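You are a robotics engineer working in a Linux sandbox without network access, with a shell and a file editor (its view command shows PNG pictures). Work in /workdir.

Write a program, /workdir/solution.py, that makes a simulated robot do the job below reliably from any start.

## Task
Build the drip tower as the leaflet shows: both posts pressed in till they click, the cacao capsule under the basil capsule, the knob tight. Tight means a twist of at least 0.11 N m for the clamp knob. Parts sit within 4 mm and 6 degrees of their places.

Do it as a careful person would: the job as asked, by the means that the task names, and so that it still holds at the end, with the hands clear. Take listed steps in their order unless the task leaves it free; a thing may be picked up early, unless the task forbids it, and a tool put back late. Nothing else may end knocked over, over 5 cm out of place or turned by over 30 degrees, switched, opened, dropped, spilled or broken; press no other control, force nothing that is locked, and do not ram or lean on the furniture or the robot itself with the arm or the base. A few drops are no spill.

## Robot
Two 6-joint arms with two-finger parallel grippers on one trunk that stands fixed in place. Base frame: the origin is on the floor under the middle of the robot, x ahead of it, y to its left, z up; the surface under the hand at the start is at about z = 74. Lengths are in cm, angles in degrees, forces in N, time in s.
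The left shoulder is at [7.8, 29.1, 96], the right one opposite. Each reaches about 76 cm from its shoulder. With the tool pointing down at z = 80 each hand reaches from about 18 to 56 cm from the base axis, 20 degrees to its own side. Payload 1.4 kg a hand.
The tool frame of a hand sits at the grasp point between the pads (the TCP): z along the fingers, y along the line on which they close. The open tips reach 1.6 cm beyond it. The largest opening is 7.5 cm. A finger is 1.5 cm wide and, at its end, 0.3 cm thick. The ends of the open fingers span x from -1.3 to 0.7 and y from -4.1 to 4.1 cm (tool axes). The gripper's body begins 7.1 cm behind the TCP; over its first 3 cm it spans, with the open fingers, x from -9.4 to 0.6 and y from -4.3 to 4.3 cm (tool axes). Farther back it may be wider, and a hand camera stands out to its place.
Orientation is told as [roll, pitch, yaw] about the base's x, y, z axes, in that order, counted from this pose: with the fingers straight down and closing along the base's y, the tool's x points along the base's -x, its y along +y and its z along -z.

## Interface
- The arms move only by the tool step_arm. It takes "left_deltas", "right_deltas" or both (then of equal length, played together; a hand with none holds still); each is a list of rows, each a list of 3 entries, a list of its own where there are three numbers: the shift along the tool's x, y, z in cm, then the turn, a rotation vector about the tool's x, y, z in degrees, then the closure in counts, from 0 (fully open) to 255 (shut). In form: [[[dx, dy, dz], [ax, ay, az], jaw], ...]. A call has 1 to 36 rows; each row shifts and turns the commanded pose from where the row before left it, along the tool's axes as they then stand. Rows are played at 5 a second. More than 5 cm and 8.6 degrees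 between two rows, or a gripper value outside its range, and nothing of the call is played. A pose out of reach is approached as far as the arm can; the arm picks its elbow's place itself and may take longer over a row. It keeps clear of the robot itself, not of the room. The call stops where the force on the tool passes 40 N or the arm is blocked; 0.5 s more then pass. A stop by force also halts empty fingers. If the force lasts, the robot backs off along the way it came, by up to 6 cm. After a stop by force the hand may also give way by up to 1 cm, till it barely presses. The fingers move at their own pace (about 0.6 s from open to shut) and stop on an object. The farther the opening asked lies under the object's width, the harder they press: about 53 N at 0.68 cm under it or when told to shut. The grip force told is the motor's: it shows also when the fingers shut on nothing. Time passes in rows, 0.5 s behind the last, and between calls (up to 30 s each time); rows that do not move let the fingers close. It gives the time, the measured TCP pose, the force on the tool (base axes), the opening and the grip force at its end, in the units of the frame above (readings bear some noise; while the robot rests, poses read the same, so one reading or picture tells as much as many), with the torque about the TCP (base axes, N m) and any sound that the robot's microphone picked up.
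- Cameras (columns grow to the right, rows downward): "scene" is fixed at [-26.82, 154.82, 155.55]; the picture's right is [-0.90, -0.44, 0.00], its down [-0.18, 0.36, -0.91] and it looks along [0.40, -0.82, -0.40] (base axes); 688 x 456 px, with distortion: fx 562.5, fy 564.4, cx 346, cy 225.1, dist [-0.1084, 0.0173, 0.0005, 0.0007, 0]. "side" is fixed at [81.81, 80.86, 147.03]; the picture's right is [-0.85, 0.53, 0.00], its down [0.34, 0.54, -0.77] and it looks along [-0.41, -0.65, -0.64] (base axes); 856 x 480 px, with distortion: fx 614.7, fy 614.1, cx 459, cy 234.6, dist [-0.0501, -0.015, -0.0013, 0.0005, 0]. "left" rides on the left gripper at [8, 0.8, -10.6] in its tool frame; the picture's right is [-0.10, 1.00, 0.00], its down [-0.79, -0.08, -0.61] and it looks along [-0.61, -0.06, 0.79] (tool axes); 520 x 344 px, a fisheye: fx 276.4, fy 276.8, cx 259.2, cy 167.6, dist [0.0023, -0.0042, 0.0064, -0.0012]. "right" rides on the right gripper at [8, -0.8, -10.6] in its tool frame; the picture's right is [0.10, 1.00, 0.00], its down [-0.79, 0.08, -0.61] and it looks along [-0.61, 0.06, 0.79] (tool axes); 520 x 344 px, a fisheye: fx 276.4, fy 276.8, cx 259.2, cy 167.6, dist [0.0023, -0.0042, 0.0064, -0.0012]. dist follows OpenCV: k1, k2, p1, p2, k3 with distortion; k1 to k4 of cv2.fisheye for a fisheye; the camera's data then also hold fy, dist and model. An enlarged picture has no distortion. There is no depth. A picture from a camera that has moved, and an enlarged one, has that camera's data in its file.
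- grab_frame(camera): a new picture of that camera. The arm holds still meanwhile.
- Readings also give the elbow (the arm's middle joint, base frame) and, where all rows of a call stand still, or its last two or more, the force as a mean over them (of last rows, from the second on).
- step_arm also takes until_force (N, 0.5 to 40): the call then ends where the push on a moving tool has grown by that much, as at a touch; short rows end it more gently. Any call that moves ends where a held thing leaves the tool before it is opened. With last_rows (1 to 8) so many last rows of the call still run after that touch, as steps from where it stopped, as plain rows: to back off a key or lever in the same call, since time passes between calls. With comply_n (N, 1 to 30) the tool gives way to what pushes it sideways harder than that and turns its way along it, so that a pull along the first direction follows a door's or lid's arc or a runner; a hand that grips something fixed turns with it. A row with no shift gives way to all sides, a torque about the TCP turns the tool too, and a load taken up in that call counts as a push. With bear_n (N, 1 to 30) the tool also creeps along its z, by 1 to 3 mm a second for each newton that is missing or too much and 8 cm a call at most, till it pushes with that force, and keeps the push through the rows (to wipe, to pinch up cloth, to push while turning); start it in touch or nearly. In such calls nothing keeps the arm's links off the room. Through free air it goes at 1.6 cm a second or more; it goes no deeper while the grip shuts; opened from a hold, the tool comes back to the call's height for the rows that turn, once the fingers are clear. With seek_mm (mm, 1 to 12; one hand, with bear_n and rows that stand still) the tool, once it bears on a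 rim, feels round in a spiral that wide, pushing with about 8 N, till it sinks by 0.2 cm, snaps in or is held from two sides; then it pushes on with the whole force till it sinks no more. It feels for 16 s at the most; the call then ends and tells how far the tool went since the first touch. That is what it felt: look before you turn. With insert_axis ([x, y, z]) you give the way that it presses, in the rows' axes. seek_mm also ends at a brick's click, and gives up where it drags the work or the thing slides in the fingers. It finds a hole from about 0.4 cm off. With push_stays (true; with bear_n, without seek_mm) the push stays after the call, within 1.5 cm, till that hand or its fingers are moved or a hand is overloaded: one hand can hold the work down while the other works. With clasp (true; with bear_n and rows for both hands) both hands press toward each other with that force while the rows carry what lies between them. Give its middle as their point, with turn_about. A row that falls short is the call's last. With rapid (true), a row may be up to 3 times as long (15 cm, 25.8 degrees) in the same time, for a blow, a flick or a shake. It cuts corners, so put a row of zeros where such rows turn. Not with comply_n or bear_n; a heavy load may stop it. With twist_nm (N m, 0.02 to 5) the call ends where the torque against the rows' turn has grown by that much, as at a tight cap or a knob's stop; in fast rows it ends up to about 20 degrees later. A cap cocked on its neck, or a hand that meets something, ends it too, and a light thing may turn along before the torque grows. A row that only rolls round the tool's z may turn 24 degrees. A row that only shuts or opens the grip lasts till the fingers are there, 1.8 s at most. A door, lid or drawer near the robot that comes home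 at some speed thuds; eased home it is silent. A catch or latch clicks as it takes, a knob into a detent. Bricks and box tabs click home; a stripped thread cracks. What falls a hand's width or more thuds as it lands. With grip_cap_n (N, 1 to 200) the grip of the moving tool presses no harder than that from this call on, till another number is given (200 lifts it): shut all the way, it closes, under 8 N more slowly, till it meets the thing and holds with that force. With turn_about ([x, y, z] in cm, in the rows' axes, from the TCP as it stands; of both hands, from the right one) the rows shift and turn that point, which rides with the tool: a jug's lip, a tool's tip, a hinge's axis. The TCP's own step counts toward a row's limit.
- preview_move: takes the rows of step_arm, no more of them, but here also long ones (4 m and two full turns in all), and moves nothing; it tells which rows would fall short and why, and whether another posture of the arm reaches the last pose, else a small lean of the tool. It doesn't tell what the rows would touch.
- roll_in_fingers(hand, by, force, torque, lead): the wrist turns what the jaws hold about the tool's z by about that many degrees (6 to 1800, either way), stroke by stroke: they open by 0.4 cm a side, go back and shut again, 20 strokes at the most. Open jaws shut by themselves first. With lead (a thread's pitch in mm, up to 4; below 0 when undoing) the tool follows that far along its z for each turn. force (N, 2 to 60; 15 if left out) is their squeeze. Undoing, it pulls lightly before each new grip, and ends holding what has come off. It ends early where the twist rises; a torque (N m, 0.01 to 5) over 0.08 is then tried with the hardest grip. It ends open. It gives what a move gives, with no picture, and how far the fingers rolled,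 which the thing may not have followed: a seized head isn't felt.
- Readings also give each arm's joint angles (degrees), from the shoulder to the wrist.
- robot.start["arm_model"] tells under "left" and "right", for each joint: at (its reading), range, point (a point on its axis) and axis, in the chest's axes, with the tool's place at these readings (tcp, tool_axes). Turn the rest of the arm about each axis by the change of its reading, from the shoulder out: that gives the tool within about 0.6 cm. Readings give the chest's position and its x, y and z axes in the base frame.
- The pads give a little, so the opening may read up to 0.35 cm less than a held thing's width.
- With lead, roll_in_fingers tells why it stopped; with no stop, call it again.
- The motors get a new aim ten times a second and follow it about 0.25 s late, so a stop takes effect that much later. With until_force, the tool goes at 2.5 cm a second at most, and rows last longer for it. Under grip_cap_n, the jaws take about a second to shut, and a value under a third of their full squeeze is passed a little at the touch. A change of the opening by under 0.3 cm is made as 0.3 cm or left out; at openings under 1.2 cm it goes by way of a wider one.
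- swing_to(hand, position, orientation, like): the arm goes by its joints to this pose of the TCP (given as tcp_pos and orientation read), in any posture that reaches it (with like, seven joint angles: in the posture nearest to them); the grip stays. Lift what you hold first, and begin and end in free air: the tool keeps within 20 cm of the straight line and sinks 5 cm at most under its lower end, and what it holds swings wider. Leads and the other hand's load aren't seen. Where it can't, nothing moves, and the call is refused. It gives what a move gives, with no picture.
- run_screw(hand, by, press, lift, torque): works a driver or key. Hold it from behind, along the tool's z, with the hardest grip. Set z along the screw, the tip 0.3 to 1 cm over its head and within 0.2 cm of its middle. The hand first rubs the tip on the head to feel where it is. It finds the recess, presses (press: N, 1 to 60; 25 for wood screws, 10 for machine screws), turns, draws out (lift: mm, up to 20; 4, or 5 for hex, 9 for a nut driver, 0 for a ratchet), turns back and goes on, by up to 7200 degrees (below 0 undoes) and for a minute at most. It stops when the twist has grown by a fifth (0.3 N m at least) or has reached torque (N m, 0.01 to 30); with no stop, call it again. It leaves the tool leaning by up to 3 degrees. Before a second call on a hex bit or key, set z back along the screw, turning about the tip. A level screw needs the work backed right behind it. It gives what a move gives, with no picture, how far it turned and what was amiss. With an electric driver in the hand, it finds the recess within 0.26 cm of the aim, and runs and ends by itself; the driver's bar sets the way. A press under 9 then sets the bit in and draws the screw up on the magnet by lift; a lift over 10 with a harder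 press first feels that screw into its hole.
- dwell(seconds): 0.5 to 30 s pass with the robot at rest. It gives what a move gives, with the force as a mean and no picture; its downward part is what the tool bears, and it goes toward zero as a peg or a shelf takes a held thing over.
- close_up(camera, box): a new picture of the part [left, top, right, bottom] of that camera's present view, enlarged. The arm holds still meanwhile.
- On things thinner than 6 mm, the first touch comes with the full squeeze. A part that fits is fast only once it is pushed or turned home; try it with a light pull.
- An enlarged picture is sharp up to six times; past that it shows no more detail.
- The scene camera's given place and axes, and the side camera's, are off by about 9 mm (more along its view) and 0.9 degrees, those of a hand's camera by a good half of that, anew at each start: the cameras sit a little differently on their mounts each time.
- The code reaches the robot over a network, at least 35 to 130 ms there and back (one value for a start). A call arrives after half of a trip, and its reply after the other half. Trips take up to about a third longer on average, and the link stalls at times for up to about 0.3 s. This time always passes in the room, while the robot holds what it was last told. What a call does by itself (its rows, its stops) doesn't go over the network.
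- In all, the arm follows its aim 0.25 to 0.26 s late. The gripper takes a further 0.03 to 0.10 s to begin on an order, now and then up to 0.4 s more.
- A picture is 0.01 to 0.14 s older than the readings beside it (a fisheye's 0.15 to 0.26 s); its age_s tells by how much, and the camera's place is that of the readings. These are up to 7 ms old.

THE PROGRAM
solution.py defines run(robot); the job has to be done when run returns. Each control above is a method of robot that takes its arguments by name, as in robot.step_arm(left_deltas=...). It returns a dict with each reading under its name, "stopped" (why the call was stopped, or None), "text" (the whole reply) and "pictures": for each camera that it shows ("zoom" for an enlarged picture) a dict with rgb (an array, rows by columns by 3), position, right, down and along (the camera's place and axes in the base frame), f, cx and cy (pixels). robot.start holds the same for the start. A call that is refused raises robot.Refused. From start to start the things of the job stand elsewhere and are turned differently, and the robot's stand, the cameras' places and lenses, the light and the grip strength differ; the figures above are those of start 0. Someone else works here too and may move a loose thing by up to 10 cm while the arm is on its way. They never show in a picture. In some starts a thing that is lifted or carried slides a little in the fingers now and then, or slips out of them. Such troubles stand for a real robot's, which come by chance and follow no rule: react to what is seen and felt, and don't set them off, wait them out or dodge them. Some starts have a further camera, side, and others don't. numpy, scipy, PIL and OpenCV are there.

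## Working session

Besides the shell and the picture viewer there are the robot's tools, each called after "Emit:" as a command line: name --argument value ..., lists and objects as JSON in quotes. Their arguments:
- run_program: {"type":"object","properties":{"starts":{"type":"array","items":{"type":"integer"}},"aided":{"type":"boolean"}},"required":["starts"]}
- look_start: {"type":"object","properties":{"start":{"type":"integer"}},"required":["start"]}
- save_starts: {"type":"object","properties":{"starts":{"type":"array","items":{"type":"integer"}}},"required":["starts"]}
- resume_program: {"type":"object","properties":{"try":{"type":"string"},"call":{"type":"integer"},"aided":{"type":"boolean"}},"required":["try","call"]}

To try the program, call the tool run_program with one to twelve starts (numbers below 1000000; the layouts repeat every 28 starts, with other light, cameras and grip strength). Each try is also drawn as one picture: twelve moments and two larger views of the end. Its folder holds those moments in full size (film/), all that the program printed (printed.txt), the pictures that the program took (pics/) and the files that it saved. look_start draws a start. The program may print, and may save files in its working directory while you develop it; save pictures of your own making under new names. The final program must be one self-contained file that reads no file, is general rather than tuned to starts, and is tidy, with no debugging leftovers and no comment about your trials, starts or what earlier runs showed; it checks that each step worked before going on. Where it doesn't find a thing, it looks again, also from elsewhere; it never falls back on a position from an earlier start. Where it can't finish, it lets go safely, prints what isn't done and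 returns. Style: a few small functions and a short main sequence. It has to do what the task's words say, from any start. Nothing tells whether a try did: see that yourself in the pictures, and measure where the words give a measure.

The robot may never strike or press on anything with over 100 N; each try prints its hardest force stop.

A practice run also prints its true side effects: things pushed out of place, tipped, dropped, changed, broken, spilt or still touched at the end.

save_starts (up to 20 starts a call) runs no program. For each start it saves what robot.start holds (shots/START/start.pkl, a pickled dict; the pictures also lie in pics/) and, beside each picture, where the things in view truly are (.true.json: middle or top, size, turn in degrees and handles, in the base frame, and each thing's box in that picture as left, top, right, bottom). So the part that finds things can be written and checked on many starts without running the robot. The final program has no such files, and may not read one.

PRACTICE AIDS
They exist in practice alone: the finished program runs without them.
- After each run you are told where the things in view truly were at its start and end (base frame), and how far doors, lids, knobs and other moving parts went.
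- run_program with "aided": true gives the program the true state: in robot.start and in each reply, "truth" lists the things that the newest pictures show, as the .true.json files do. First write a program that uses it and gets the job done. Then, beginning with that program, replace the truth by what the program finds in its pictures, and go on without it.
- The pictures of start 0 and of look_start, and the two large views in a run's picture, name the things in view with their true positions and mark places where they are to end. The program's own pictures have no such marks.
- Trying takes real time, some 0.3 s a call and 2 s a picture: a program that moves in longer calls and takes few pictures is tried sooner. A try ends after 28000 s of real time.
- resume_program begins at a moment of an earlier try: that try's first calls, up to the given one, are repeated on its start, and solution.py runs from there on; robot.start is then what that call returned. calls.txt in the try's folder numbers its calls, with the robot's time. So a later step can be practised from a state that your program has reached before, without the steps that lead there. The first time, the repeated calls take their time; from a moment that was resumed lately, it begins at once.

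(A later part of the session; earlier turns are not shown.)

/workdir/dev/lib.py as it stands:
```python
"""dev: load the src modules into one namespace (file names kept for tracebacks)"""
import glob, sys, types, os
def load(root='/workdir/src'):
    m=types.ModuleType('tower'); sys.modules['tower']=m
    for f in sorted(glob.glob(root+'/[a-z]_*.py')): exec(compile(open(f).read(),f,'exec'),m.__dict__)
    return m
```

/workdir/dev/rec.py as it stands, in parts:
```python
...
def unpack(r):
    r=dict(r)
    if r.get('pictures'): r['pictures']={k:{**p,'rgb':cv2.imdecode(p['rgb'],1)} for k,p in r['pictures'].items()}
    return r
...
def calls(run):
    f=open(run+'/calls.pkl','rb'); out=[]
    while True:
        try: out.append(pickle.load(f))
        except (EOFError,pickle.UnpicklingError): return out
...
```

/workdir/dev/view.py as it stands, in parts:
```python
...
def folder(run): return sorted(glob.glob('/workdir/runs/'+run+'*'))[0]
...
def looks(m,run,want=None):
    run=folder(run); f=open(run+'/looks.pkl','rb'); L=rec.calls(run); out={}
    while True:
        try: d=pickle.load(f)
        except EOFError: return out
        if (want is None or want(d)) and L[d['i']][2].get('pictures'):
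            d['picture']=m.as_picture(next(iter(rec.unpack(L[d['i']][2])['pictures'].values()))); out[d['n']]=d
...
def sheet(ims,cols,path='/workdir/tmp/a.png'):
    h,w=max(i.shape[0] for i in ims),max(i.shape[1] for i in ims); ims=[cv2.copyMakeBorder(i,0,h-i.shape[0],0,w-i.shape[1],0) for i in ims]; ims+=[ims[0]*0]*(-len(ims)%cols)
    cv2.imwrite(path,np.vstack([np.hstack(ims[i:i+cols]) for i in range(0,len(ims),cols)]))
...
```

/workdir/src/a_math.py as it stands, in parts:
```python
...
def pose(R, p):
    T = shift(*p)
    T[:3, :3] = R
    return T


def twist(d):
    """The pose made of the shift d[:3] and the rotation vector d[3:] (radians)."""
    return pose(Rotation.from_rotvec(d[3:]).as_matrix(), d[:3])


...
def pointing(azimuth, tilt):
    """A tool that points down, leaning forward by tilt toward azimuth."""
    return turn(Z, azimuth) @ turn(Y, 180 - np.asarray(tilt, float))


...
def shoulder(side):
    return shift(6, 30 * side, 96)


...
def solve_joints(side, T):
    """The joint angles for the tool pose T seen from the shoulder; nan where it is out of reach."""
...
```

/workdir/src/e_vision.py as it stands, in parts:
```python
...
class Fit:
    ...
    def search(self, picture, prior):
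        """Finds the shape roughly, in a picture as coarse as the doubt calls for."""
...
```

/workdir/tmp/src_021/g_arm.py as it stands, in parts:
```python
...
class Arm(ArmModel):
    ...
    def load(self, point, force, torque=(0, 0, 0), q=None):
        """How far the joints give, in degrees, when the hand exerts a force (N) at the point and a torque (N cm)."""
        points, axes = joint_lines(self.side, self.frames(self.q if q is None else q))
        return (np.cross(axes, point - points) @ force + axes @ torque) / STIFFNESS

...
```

```bash
cd /workdir; awk '/advance short post/{f=1} /advance infusion/{f=0} f' runs/022_start14/log.txt | cut -c1-220; sed -n 283,330p runs/022_start19/log.txt | cut -c1-200
```

```text
 479  advance short post
 479   take short post right tilt30 cost2.1
 483     look right post:0.88/85 need:0.96/36 rack:0.97/68
 486     look right post:0.88/95 need:0.94/38 rack:0.98/69
 493     look right post:0.88/97 need:0.93/39 rack:0.95/64
 493    held w 2.74 f 54.2 [-0.04 -0.08  0.11 -0.47  0.18 -0.4 ]
 493   insert right short post
 496    line_up right short post
 498      look left post:0.92/17 post:0.98/38 arm:0.90/55
 499      look right post:0.00/7 post:0.88/46 arm:0.96/29
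 503      drop [ 0.46  0.22 -0.08] x 4 -> [-0.02  0.01 -0.  ]
 505      look left post:0.96/11 post:0.93/41 arm:0.89/57
 506      look right post:0.82/14 post:0.89/50 arm:0.98/30
 508      drop [ 0.12 -0.08  0.03] x 2 -> [-0.02 -0.03 -0.01]
 510      look left post:0.96/13 post:0.94/44 arm:0.90/57
 511      look right post:0.83/15 post:0.86/52 arm:1.00/32
 517      push [ 0.04  0.05  0.25  0.36  0.46 -0.23] F [-1.8, 0.2, -0.5] w 2.74 z 97.88 foot [45.46 -2.37 88.53] lean 1.7
 518      push [ 0.06  0.05  0.28  0.36  0.36 -0.23] F [0.1, 1.1, 2.0] w 2.74 z 97.86 foot [45.46 -2.37 88.51] lean 1.7
 519      wiggle -> z 97.65 [45.45 -2.32 88.3 ]
 520      push [0.09 0.01 0.29 0.4  0.56 0.04] F [-1.6, -1.0, -0.3] w 2.74 z 97.65 foot [45.5  -2.34 88.3 ] lean 1.6
 520     lowered to 0.18 [0.02 0.04] true [45.3, -2.3, 94.8] yaw-81.0 tilt1 z[88.2, 101.4]
 520   let_go right 2.70
 525     look left post:0.00/0 post:0.92/68 arm:0.92/28
 526     look right post:0.00/7 post:0.87/101 arm:0.95/39
 526    seated short post True [-0.03  0.03  0.17] lean 0.9 yaw 90.1 z 88.29 true [45.2, -2.2, 94.8] yaw-81.0 tilt0 z[88.3, 101.3]
 527  advance short post
 527   press_home short post
 531     look right post:0.92/106 base:1.01/12 arm:0.89/58
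 534     look right post:0.92/79 base:0.99/13 arm:0.89/54
 540     push [-0.12 -0.04 -0.16  0.12 -1.19  0.1 ] F [-1.3, -2.7, 6.9] w 2.74 z 94.80 
 541     push [-0.05  0.01 -0.02 -0.02 -0.69  0.18] F [-0.1, -0.2, 11.8] w 2.74 z 94.76 
 542      TEXT ['heard: snap']
 542     push [-0.15  0.04 -0.05 -0.08 -1.08  0.27] F [0.2, 2.4, 13.5] w 2.74 z 94.64 
 542    let_go right 2.70
 547     look right post:0.90/95 base:1.00/17 post:0.91/16 arm:0.84/68
 547    seated short post None [-0.07 -0.01  0.06] lean 0.5 yaw 90.3 z 88.17 true [45.2, -2.2, 94.7] yaw-81.0 tilt0 z[88.1, 101.2]
 606    pull_nearer drip spreader
 610      look left spre:0.93/86
 612      push [-0.17 -0.35 -0.16  0.47  0.35  0.03] F [3.2, 0.5, 2.1] w 0.0 z 76.41 
 613      push [-0.08 -0.19 -0.33 -0.26  0.78 -0.18] F [4.3, 0.6, 1.3] w 0.0 z 76.46 
 614      push [-0.15 -0.16 -0.31 -0.1   0.71 -0.22] F [6.5, -0.9, 0.7] w 0.0 z 76.47 
 615      push [-0.69 -1.85 -0.45  2.76 -0.5   0.68] F [-9.3, -1.9, 3.7] w 0.0 z 74.99 
 617  advance drip spreader
 617   search drip spreader
 629    missing [] leaning []
 630  advance drip spreader
 630   set_aside drip spreader
 630    pull_nearer drip spreader
 633      look left spre:0.92/83
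 635      push [ 0.13 -0.3  -0.12  0.3   0.14  0.15] F [0.3, -0.4, 3.0] w 0.0 z 76.52 
 636      push [ 0.1  -0.02 -0.28 -0.4   0.05  0.2 ] F [9.5, 0.6, 0.8] w 0.0 z 76.63 
 637      push [ 0.08 -0.15 -0.19 -0.42  0.11  0.12] F [2.3, -1.1, 1.2] w 0.0 z 76.59 
 638      push [ 0.32 -1.8  -0.51  2.58  0.43  0.44] F [5.8, 0.4, 0.5] w 0.0 z 75.15 
 640  advance drip spreader
 640   search drip spreader
 652    missing [] leaning []
 653  advance drip spreader
 653   set_aside drip spreader
 653    pull_nearer drip spreader
 656      look left spre:0.91/84
 658      push [ 0.08 -0.22 -0.19  0.14  0.28 -0.03] F [-1.1, -0.1, 2.5] w 0.0 z 76.55 
 659      push [ 0.02  0.06 -0.42 -0.95  0.1  -0.06] F [9.9, 1.0, 0.3] w 0.0 z 76.62 
 660      push [ 0.09 -0.01 -0.35 -0.48  0.25 -0.05] F [7.2, -0.6, 1.1] w 0.0 z 76.60 
 661      push [ 0.08 -0.09 -0.39 -0.69  0.18  0.02] F [4.7, -0.2, 2.1] w 0.0 z 76.52 
 662      push [-0.04 -0.22 -0.37 -0.    0.2   0.05] F [2.7, 0.6, 3.2] w 0.0 z 76.44 
 663      push [ 0.21 -1.62 -0.77  1.55  0.31  0.05] F [4.7, -0.7, 1.7] w 0.0 z 75.11 
 665  advance drip spreader
 665   search drip spreader
 677    missing [] leaning []
 678  advance drip spreader
 678   set_aside drip spreader
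 678    pull_nearer drip spreader
 681      look left spre:0.91/83
 683      push [ 0.04 -0.29 -0.11  0.32  0.24 -0.13] F [2.7, 0.3, 2.8] w 0.0 z 76.55 
 684      push [-0.02 -0.18 -0.13 -0.29  0.22 -0.15] F [6.5, 0.2, 1.6] w 0.0 z 76.63 
 685      push [-0.03 -0.08 -0.26 -0.31  0.29 -0.09] F [3.4, 0.7, 1.7] w 0.0 z 76.62 
 686      push [ 0.08 -1.66 -0.64  2.31  0.48  0.23] F [0.2, -0.6, 2.4] w 0.0 z 75.20 
 688  advance drip spreader
 688   search drip spreader
 700    missing [] leaning []
 701  advance drip spreader
 701   set_aside drip spreader
 701    pull_nearer drip spreader
 704      look left spre:0.91/89
```

```bash
cd /workdir/dev; export OMP_NUM_THREADS=1 OPENBLAS_NUM_THREADS=1; cat > t22.py <<'E'
from off import *
import re
def meas(r,a):
    R=Rotation.from_euler('xyz',r[a+'_orientation'],degrees=True).as_matrix(); return pose(R,r[a+'_tcp_pos'])@pointing(0,0)
run=sys.argv[1]; lo,hi=map(int,sys.argv[2:4])
L=rec.calls('../runs/'+run); cmd={a:meas(L[0][2],a) for a in('left','right')}; now=dict(cmd); t=0
for i,(k,kw,r) in enumerate(L[1:hi+1],1):
    if k!='step_arm': t=r.get('t',t); continue
    a='left' if 'left_deltas' in kw else 'right'; P=[cmd[a]]; sd=1 if a=='left' else -1
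    for d,w,j in kw[a+'_deltas']: P.append(P[-1]@twist(np.r_[d,np.radians(w)]))
    M=meas(r,a); s=r['stopped'] or ''; q=lambda T:solve_joints(sd,inv(shoulder(sd))@T)
    if i>=lo and (s or norm((M-P[-1])[:3,3])>2): print(i,len(P)-1,f"dt {r['t']-t:.1f}",'cmd',(P[-1]-P[0])[:3,3].round(1),'mv',(M-now[a])[:3,3].round(1),'lag',(P[-1]-M)[:3,3].round(1),'dq',(q(P[-1])-q(M)).round(1),r[a+'_wrist_force'],s[28:60])
    cmd[a]=M if s else P[-1]; t=r['t']
    for b in cmd: now[b]=meas(r,b)
    if s:
        for b in cmd: cmd[b]=now[b]
E
python t22.py 022_start10 236 259; python t22.py 022_start7 160 200;  python t22.py 022_start11 340 420
```

```text
238 17 dt 4.1 cmd [-0.9  0.6 -3.7] mv [ 0.3  0.  -0.9] lag [-0.4  0.7 -2.4] dq [-0.3  2.9 -1.2  0.5  0.1  0.8] [-2.6, 0.6, 6.2] 
239 2 dt 1.0 cmd [-0.9  0.   0.1] mv [-0.1 -0.2  0. ] lag [-1.2  0.9 -2.4] dq [-0.1  2.  -0.3  2.4  0.3  1.1] [3.3, -2.0, 3.7] 
240 2 dt 1.1 cmd [-1.1  0.  -0.4] mv [-0.1 -0.1  0. ] lag [-2.2  1.  -2.8] dq [ 0.1  1.7  0.2  4.4 -0.3  1.1] [11.1, -4.0, 0.4] 
241 3 dt 1.2 cmd [-1.6  0.1 -1.3] mv [-0.2  0.  -0.1] lag [-3.5  1.1 -4. ] dq [ 0.5  2.4  0.2  6.8 -0.8  1.7] [7.4, -1.2, 2.9] 
242 3 dt 2.0 cmd [-1.5  0.1 -1. ] mv [0.5 0.  0.6] lag [-5.5  1.2 -5.6] dq [ 0.9  2.9  0.8 10.5 -2.3  2.4] [1.1, -0.2, -0.2] : the arm was blocked (hand on s
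252 17 dt 4.0 cmd [-1.   0.4 -3.6] mv [ 0.2 -0.1 -0.8] lag [-0.4  0.4 -2.3] dq [-0.3  1.9  0.8 -1.2 -0.3 -0.3] [-3.2, 1.6, 5.6] 
253 2 dt 1.1 cmd [-1.   0.   0.1] mv [-0.1 -0.2  0. ] lag [-1.2  0.7 -2.3] dq [-0.1  1.   1.7  0.6 -0.3 -0.1] [2.1, -1.1, 4.5] 
254 2 dt 1.0 cmd [-1.   0.  -0.3] mv [-0.1 -0.   0. ] lag [-2.2  0.7 -2.6] dq [ 0.2  1.3  0.6  4.3 -0.3  0.3] [5.9, -1.3, 1.7] 
255 3 dt 1.3 cmd [-1.5  0.1 -1.3] mv [-0.3  0.  -0.1] lag [-3.4  0.9 -3.7] dq [ 0.5  1.7  1.6  5.3 -1.   0.8] [1.3, 1.4, 3.3] 
256 3 dt 1.2 cmd [-1.4  0.1 -1. ] mv [-0.2  0.  -0. ] lag [-4.7  0.9 -4.6] dq [ 0.9  2.2  1.5  7.9 -1.7  1.2] [-0.6, 2.5, 4.4] 
257 3 dt 1.3 cmd [-1.6  0.2 -1.1] mv [-0.1 -0.   0.1] lag [-6.2  1.1 -5.8] dq [ 1.2  2.7  2.2  9.9 -2.6  1.6] [9.7, -1.5, 3.6] 
258 3 dt 1.2 cmd [-1.6  0.2 -1. ] mv [-0.1 -0.  -0. ] lag [-7.7  1.3 -6.9] dq [ 1.6  3.3  2.4 12.5 -3.4  1.9] [15.3, -2.7, 2.7] 
259 3 dt 1.8 cmd [-1.6  0.3 -0.9] mv [ 0.8 -0.2  0.9] lag [-10.1   1.8  -8.7] dq [ 1.9  3.8  3.7 16.1 -5.1  2.6] [0.3, 0.3, -0.3] : the arm was blocked (hand on s
165 20 dt 4.5 cmd [-1.3  0.6 -4.3] mv [ 0.4 -0.1 -0.7] lag [-1.   0.6 -3. ] dq [-0.1  2.4  0.1  0.7 -0.   0.2] [0.5, 0.0, 5.3] 
166 2 dt 1.0 cmd [-1.   0.3  0.1] mv [-0.2  0.1  0. ] lag [-1.8  0.7 -3. ] dq [ 0.1  1.4  0.8  3.3 -0.   0.2] [10.3, -5.4, -1.3] 
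167 2 dt 1.0 cmd [-1.2  0.3 -0.9] mv [-0.4 -0.1  0. ] lag [-2.6  1.2 -4. ] dq [-0.   1.4  1.6  4.8 -0.3  0.5] [5.2, -1.8, 2.9] 
168 3 dt 1.1 cmd [-1.3  0.4 -1.1] mv [-0.4  0.2 -0. ] lag [-3.5  1.4 -5.1] dq [ 0.1  2.   1.6  6.6 -0.5  0.8] [-1.1, 0.8, 4.3] 
169 2 dt 1.0 cmd [-1.2  0.4 -0.9] mv [-0.3  0.1  0.1] lag [-4.4  1.7 -6. ] dq [ 0.3  2.2  2.1  8.4 -0.5  1.2] [8.4, -3.1, 1.9] 
170 3 dt 1.6 cmd [-1.4  0.5 -1.2] mv [0.5 0.  1.2] lag [-6.4  2.1 -8.4] dq [ 0.5  3.2  2.  13.2 -1.2  1.9] [0.7, 0.0, -0.6] : the arm was blocked (hand on s
180 19 dt 4.4 cmd [-1.1  0.6 -4. ] mv [ 0.4 -0.2 -0.6] lag [-0.7  0.7 -2.7] dq [-0.3  2.2  0.1  0.5  0.1 -0.2] [-9.1, 4.3, 5.6] 
181 2 dt 0.9 cmd [-1.   0.3  0. ] mv [-0.1  0.   0.1] lag [-1.6  1.  -2.8] dq [-0.1  1.1  1.1  2.9  0.2 -0. ] [8.8, -3.7, 0.7] 
182 2 dt 1.0 cmd [-1.2  0.3 -0.9] mv [-0.4  0.2  0.1] lag [-2.4  1.1 -3.8] dq [0.1 1.6 0.9 5.  0.2 0.4] [10.5, -4.6, 0.0] 
183 3 dt 1.6 cmd [-1.2  0.4 -1. ] mv [ 0.1 -0.1  0.7] lag [-3.7  1.6 -5.5] dq [ 0.2  2.1  1.1  8.3 -0.2  1.1] [1.1, -0.4, -0.9] : the arm was blocked (hand on s
193 20 dt 4.5 cmd [-1.4  0.6 -4.3] mv [ 0.2 -0.1 -0.8] lag [-1.1  0.6 -3. ] dq [-0.1  2.1  0.5  1.  -0.   0.2] [1.1, -0.3, 4.0] 
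194 2 dt 1.0 cmd [-1.   0.3  0. ] mv [-0.2 -0.   0.1] lag [-1.9  0.9 -3.1] dq [-0.   1.3  0.5  4.4  0.1  0.3] [11.0, -6.3, -0.7] 
195 2 dt 0.9 cmd [-1.2  0.3 -0.8] mv [-0.4  0.1  0.1] lag [-2.7  1.2 -3.9] dq [0.1 1.3 1.5 5.3 0.  0.7] [11.2, -5.2, -0.6] 
196 3 dt 1.2 cmd [-1.3  0.4 -1.1] mv [-0.4  0.1  0. ] lag [-3.6  1.4 -5. ] dq [ 0.2  1.7  1.9  6.7 -0.2  1.1] [8.5, -3.6, 2.8] 
197 3 dt 1.1 cmd [-1.3  0.4 -1. ] mv [-0.4  0.2  0. ] lag [-4.5  1.6 -6. ] dq [ 0.3  2.3  1.9  8.6 -0.5  0.9] [7.4, -1.9, 3.0] 
198 3 dt 1.7 cmd [-1.3  0.4 -0.9] mv [-0.   0.2  0.9] lag [-5.7  1.9 -7.8] dq [ 0.5  3.3  2.1 10.7 -1.   1.8] [-0.1, 0.3, 0.1] : the arm was blocked (hand on s
350 8 dt 2.2 cmd [-4.2 -3.7 -1.8] mv [-0.2 -0.5 -0.2] lag [-4.  -3.2 -1.6] dq [0.1 1.  2.  8.2 0.6 3. ] [6.5, 4.7, 3.0] 
351 2 dt 1.0 cmd [-1.2 -0.4 -0.1] mv [-0.2  0.1 -0. ] lag [-5.1 -3.6 -1.7] dq [ 0.1  1.1  2.3 10.2 -0.1  3.5] [3.5, 3.0, 0.8] 
352 3 dt 1.7 cmd [-1.  -1.1 -0.2] mv [0.4 0.3 0.1] lag [-6.4 -4.9 -2. ] dq [ 0.1  1.5  2.5 13.9  0.8  4.8] [-0.1, -0.4, 1.9] ): the arm was blocked; the comm
367 8 dt 2.2 cmd [-4.3 -3.6 -1.7] mv [-0.3 -0.3 -0.1] lag [-4.1 -3.2 -1.7] dq [0.  1.1 2.  8.3 0.5 3. ] [7.5, 4.7, 1.1] 
368 2 dt 1.0 cmd [-1.2 -0.8 -0.2] mv [-0.  -0.1 -0.1] lag [-5.3 -3.9 -1.8] dq [ 0.2  1.5  1.7 11.4  0.2  3.6] [6.8, 4.4, 1.1] 
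369 3 dt 1.2 cmd [-1.1 -0.5 -0.1] mv [-0.3  0.1  0. ] lag [-6.1 -4.4 -1.9] dq [ 0.2  1.5  2.5 12.5 -0.1  4.1] [6.7, 5.2, 2.1] 
370 3 dt 1.2 cmd [-1.1 -0.8 -0.1] mv [-0.4 -0.2  0. ] lag [-6.8 -5.  -2. ] dq [ 0.1  1.8  3.  13.8 -0.3  4.1] [12.5, 8.1, 1.4] 
371 2 dt 1.0 cmd [-1.3 -0.4  0. ] mv [-0.6 -0.2 -0. ] lag [-7.4 -5.1 -2. ] dq [ 0.4  2.4  2.3 15.7 -0.7  4.2] [10.5, 6.9, 2.9] 
372 4 dt 1.8 cmd [-0.1 -0.3 -0. ] mv [-1.7 -1.3  0.5] lag [-5.9 -4.2 -2.6] dq [ 0.1  2.7  3.1 10.1 -1.3  1.4] [0.4, -0.3, 0.0] ): the held thing left the tool;
387 8 dt 2.1 cmd [-3.9 -3.7 -1.4] mv [-0.2 -0.5 -0.1] lag [-3.6 -3.2 -1.3] dq [-0.1  1.2  1.6  8.   0.6  1.5] [5.6, 5.2, 0.1] 
388 2 dt 1.0 cmd [-0.9  0.2 -0. ] mv [-0.1  0.1  0. ] lag [-4.3 -3.2 -1.4] dq [0.2 1.1 2.  8.7 0.1 4.4] [9.5, 6.4, 0.2] 
389 3 dt 1.2 cmd [-1.  -0.9 -0.1] mv [-0.2 -0.1 -0. ] lag [-5.1 -4.  -1.5] dq [-0.   1.4  2.3 10.7 -0.1  4.5] [9.1, 5.1, 1.0] 
390 2 dt 1.0 cmd [-1.2 -0.7 -0.1] mv [-0.5 -0.2  0. ] lag [-5.8 -4.5 -1.6] dq [ 0.   2.   2.1 12.6 -0.4  4.3] [9.6, 5.9, 2.1] 
391 3 dt 1.2 cmd [-0.6 -0.3  0. ] mv [-0.4 -0.1 -0. ] lag [-6.1 -4.7 -1.5] dq [ 0.1  1.8  2.5 12.7  0.2  5.6] [8.9, 6.5, 2.8] 
392 3 dt 1.1 cmd [-0.7 -0.2  0. ] mv [-0.5 -0.2  0. ] lag [-6.2 -4.7 -1.5] dq [ 0.3  2.   2.4 13.   0.   5.9] [11.4, 8.1, 1.0] 
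393 3 dt 1.8 cmd [-0.7  0.   0. ] mv [-0.4  0.4  0.1] lag [-6.5 -5.1 -1.6] dq [ 0.   1.9  2.9 13.6 -0.1  6.7] [1.1, 0.0, 1.9] ): the arm was blocked; the comm
408 7 dt 2.0 cmd [-4.5 -1.8 -1.3] mv [-0.5 -0.1 -0. ] lag [-4.  -1.6 -1.2] dq [ 0.8  1.   1.8  5.9 -2.2  2.9] [7.6, 2.0, 1.9] 
409 2 dt 1.1 cmd [-0.9 -0.  -0. ] mv [-0.2  0.  -0. ] lag [-4.7 -1.7 -1.2] dq [ 1.   1.1  1.8  7.2 -3.1  4.3] [10.6, 3.9, 2.2] 
410 2 dt 0.9 cmd [-1.3 -0.3 -0.1] mv [-0.3  0.  -0. ] lag [-5.7 -2.1 -1.3] dq [ 1.2  1.6  1.6  9.4 -4.1  4.7] [10.4, 2.4, 3.1] 
411 2 dt 1.0 cmd [-1.3 -0.3 -0. ] mv [-0.4  0.1  0. ] lag [-6.6 -2.4 -1.4] dq [ 1.5  1.7  2.1 10.7 -4.6  4.8] [11.2, 3.0, 3.4] 
412 2 dt 1.0 cmd [-1.  -0.6 -0. ] mv [-0.6  0.  -0. ] lag [-7.  -3.  -1.4] dq [ 1.3  1.8  2.4 11.7 -4.9  4.7] [7.3, -0.5, 4.3] 
413 2 dt 1.0 cmd [-0.9 -0.2  0. ] mv [-0.7  0.   0.1] lag [-7.2 -3.3 -1.4] dq [ 1.3  2.1  2.3 12.4 -4.8  4.8] [12.4, 3.3, 3.4] 
414 2 dt 1.0 cmd [-0.8 -0.3  0. ] mv [-0.7  0.   0. ] lag [-7.2 -3.7 -1.4] dq [ 1.3  1.9  2.8 12.4 -4.6  5. ] [12.2, 2.4, 4.1] 
415 2 dt 1.0 cmd [-0.9 -0.2  0. ] mv [-0.8  0.   0. ] lag [-7.4 -3.9 -1.4] dq [ 1.4  1.8  3.2 12.4 -4.7  4.8] [11.2, 2.8, 3.1] 
416 3 dt 1.2 cmd [-0.7 -0.3  0. ] mv [-0.9 -0.1 -0. ] lag [-7.1 -4.2 -1.4] dq [ 1.2  1.9  3.  12.7 -4.3  4.5] [11.2, 3.1, 4.1] 
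417 5 dt 1.6 cmd [ 0.7 -0.9 -0.1] mv [-0.7 -0.2  0. ] lag [-5.7 -4.9 -1.5] dq [ 0.3  2.   2.7 12.2 -1.1  4.9] [6.8, 3.8, 4.3] 
418 5 dt 1.6 cmd [ 0.7 -0.5 -0. ] mv [-0.3 -0.3  0. ] lag [-4.7 -5.1 -1.5] dq [-0.3  1.8  2.7 10.9  0.4  4.3] [7.9, 7.6, 1.5] 
419 5 dt 1.6 cmd [ 1.1 -0.1  0.1] mv [-0.2 -0.2 -0. ] lag [-3.3 -5.  -1.4] dq [-1.1  1.5  2.6  9.2  1.8  4.3] [5.3, 5.8, 1.6] 
420 4 dt 1.4 cmd [ 0.3 -0.3  0. ] mv [ 0.  -0.1 -0. ] lag [-3.  -5.1 -1.3] dq [-1.3  1.5  2.3  9.3  2.6  5. ] [3.4, 6.6, 3.2] 
```

```bash
cd /workdir/dev; export OMP_NUM_THREADS=1 OPENBLAS_NUM_THREADS=1; cat > t23.py <<'E'
from off import *
import re,os
def meas(r,a):
    R=Rotation.from_euler('xyz',r[a+'_orientation'],degrees=True).as_matrix(); return pose(R,r[a+'_tcp_pos'])@pointing(0,0)
D=[]
for run in sorted(glob.glob('../runs/0[12]*/calls.pkl')):
  run=os.path.dirname(run)
  if int(os.path.basename(run)[:3])<15: continue
  L=rec.calls(run); cmd={a:meas(L[0][2],a) for a in('left','right')}; now=dict(cmd); t=0; F={a:[0,0,0] for a in cmd}
  if L[0][2]['t']: continue
  for i,(k,kw,r) in enumerate(L[1:],1):
    if k!='step_arm': t=r.get('t',t); continue
    a='left' if 'left_deltas' in kw else 'right'; P=[cmd[a]]; sd=1 if a=='left' else -1
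    for d,w,j in kw[a+'_deltas']: P.append(P[-1]@twist(np.r_[d,np.radians(w)]))
    M=meas(r,a); s=r['stopped'] or ''; q=lambda T:solve_joints(sd,inv(shoulder(sd))@T)
    if 'blocked' in s or (not s and norm((M-P[-1])[:3,3])>3): D.append(dict(run=run[8:],i=i,B='blocked' in s,s=s,n=len(P)-1,dt=r['t']-t,P=np.array(P),M0=now[a],M=M,q=np.array([q(T) for T in P]),q0=q(now[a]),q1=q(M),F0=F[a],F=r[a+'_wrist_force']))
    cmd[a]=M if s else P[-1]; t=r['t']; F[a]=r[a+'_wrist_force']
    for b in cmd: now[b]=meas(r,b)
    if s:
        for b in cmd: cmd[b]=now[b]
pickle.dump(D,open('../tmp/blk.pkl','wb')); print(len(D),sum(d['B'] for d in D))
E
python t23.py; python - <<'E'
from off import *
import re
D=pickle.load(open('../tmp/blk.pkl','rb'))
for d in D:
    if d['B'] and not d['run'].startswith('022_start7') and not d['run'].startswith('022_start10'):
        n=int(re.search(r'row (\d+)',d['s']).group(1)); print(d['run'],d['i'],n,d['n'],f"{d['dt']:.1f}",'dq0',(d['q'][0]-d['q0']).round(1),'step',(d['q'][n]-d['q'][0]).round(1),d['F0'])
B=np.array([d['B'] for d in D])
feats={'lag0':lambda d:norm((d['P'][0]-d['M0'])[:3,3]),'lag1':lambda d:norm((d['P'][-1]-d['M0'])[:3,3]),'dqmax':lambda d:np.abs(d['q'][-1]-d['q0']).max(),'F0':lambda d:norm(d['F0']),'n':lambda d:d['n'],'step':lambda d:norm((d['P'][-1]-d['P'][0])[:3,3]),'row':lambda d:norm((d['P'][-1]-d['P'][0])[:3,3])/d['n']}
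for k,f in feats.items():
    v=np.array([f(d) for d in D]); print(k,np.percentile(v[B],[0,10,50,90,100]),np.percentile(v[~B],[0,10,50,90,100]))
v=np.array([feats['lag1'](d) for d in D])
for lo in range(3,13): m_=(v>=lo)&(v<lo+1); print(lo,m_.sum(),B[m_].sum())
E
```

```text
517 29
017_start4 317 8 8 2.7 dq0 [-0.4  5.7  4.1 15.  -4.7  0.7] step [ 0.   1.7  0.9  2.4 -1.1  0. ] [-0.9, 0.1, 18.0]
021_start2 133 2 2 1.6 dq0 [ 0.9  2.1  2.8 13.9 -2.4  4.4] step [ 0.3 -0.7  2.2  0.9 -0.3  1.3] [11.8, 3.5, 3.2]
021_start2 167 3 3 1.8 dq0 [-0.5  1.4  3.2 10.1  0.2  5.3] step [ 0.4 -0.5  0.8  0.2  0.5  4.2] [6.3, 3.9, 3.3]
021_start9 146 2 2 1.4 dq0 [  1.2  -1.   -2.7 -14.3  -2.3  -0.9] step [ 0.3  1.9 -3.3  1.5 -0.2 -0.2] [-5.9, 11.5, 0.0]
022_start11 219 2 2 1.4 dq0 [ 1.4  1.8  3.2 12.4 -3.1  5.2] step [ 0.4 -1.2  2.9 -0.8  0.9  2.9] [11.2, 1.5, 4.1]
022_start11 271 2 2 1.5 dq0 [-0.2  1.3  1.7  8.4  0.1  2.7] step [ 0.  -0.8  2.2  0.8 -0.2  0.8] [-2.3, 0.1, 2.1]
022_start11 290 2 2 1.5 dq0 [ 0.3  2.3  2.4 14.9 -1.1  4.6] step [ 0.2 -0.5  1.7  1.3  0.1  1.3] [10.1, 6.0, 1.4]
022_start11 321 2 2 1.6 dq0 [-0.   0.8  2.4  7.9  0.6  3. ] step [ 0.1 -0.6  1.9  0.8 -0.7  0.8] [7.4, 5.2, 1.9]
022_start11 352 3 3 1.7 dq0 [ 0.1  1.1  2.3 10.2 -0.1  3.5] step [-0.1  0.2  0.6  2.2  0.7  0.9] [3.5, 3.0, 0.8]
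022_start11 393 3 3 1.8 dq0 [ 0.3  2.   2.4 13.   0.   5.9] step [ 0.5 -1.1  2.  -1.2  0.4  3.8] [11.4, 8.1, 1.0]
022_start11 945 2 2 1.5 dq0 [-0.5  2.4  1.6  7.   1.2 -1. ] step [-0.3 -1.1  3.  -1.  -0.  -0.3] [2.1, -2.3, 3.4]
022_start14 218 3 3 1.8 dq0 [ 3.1  1.9  2.6 11.7 -8.6  4. ] step [ 0.6 -1.7  3.3 -1.6  2.   3.3] [11.8, -1.9, 3.4]
lag0 [ 4.59  5.43  7.25  9.05 13.15] [ 0.01  0.38  5.19  8.23 10.74]
lag1 [ 6.17  7.07  8.78 10.37 15.97] [ 3.16  3.97  6.39  9.18 13.36]
dqmax [ 5.29  8.02  9.64 14.46 17.44] [ 2.49  3.81  8.35 11.7  16.94]
F0 [ 3.12  5.14  9.26 13.14 18.02] [ 0.24  3.89  9.56 13.23 21.6 ]
n [2. 2. 3. 3. 8.] [ 1.  2.  3.  8. 28.]
step [0.49 0.9  1.64 1.97 2.84] [0.   0.76 1.2  3.96 6.49]
row [0.16 0.34 0.62 0.71 0.77] [0.   0.23 0.47 0.7  0.78]
3 50 0
4 75 0
5 89 0
6 94 3
7 75 5
8 52 7
9 64 10
10 10 2
11 3 0
12 3 1
```

```bash
cd /workdir/dev; export OMP_NUM_THREADS=1 OPENBLAS_NUM_THREADS=1; sed -n 376,400p ../runs/022_start19/log.txt | cut -c1-180; cat > raw.py <<'E'
"""raw.py RUN a b : the pictures taken in calls a..b"""
import view,rec,sys,cv2,os
L=rec.calls(view.folder(sys.argv[1])); ims=[]; k=float(os.environ.get('K',.8))
for i in range(int(sys.argv[2]),int(sys.argv[3])+1):
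    for p in (rec.unpack(L[i][2]).get('pictures') or {}).values():
        im=cv2.resize(p['rgb'][:,:,::-1],None,fx=k,fy=k,interpolation=cv2.INTER_AREA); cv2.putText(im,str(i),(3,14),0,.5,(255,0,0)); ims.append(im)
view.sheet(ims,min(len(ims),int(os.environ.get('C',3))))
E
python raw.py 022_start19 821 844
```

```text
 797   set_aside drip spreader
 797    pull_nearer drip spreader
 800      look left spre:0.93/83
 802      push [ 0.21 -0.26 -0.14  0.01  0.57 -0.08] F [-0.1, 0.2, 3.7] w 0.0 z 76.54 
 803      push [ 0.11  0.03 -0.39 -0.87  0.58 -0.35] F [4.6, -0.4, 1.8] w 0.0 z 76.62 
 804      push [ 0.14 -0.02 -0.29 -1.18  0.44 -0.2 ] F [10.2, 1.2, 1.1] w 0.0 z 76.64 
 805      push [ 0.07 -0.23 -0.23 -0.3   0.46 -0.3 ] F [0.2, -0.4, 4.2] w 0.0 z 76.52 
 806      push [ 0.14 -1.53 -0.78  1.42  0.51  0.28] F [4.2, -0.4, 0.5] w 0.0 z 75.19 
 808  advance drip spreader
 808   search drip spreader
 820    missing [] leaning []
 821  advance drip spreader
 821   set_aside drip spreader
 821    pull_nearer drip spreader
 824      look left spre:0.85/80
 826      push [ 0.05 -0.15 -0.19  0.79  0.42  0.05] F [-5.4, 0.6, 3.8] w 0.0 z 76.68 
 827      push [-0.11  0.07 -0.34 -0.4   0.32  0.2 ] F [6.9, 1.1, 3.3] w 0.0 z 76.75 
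 828      push [-0.04  0.08 -0.36 -0.33  0.39  0.28] F [8.3, 1.3, 0.6] w 0.0 z 76.73 
 829      push [-0.05  0.09 -0.41 -0.24  0.46  0.21] F [4.6, 1.3, 3.9] w 0.0 z 76.70 
 830      push [ 0.16 -1.62 -0.76  2.51  0.54  0.2 ] F [7.9, 1.8, 0.8] w 0.0 z 75.27 
 832  advance drip spreader
 832   search drip spreader
 844    missing ['drip spreader'] leaning []
 844    survey_all
 917    missing ['drip spreader'] leaning []
```

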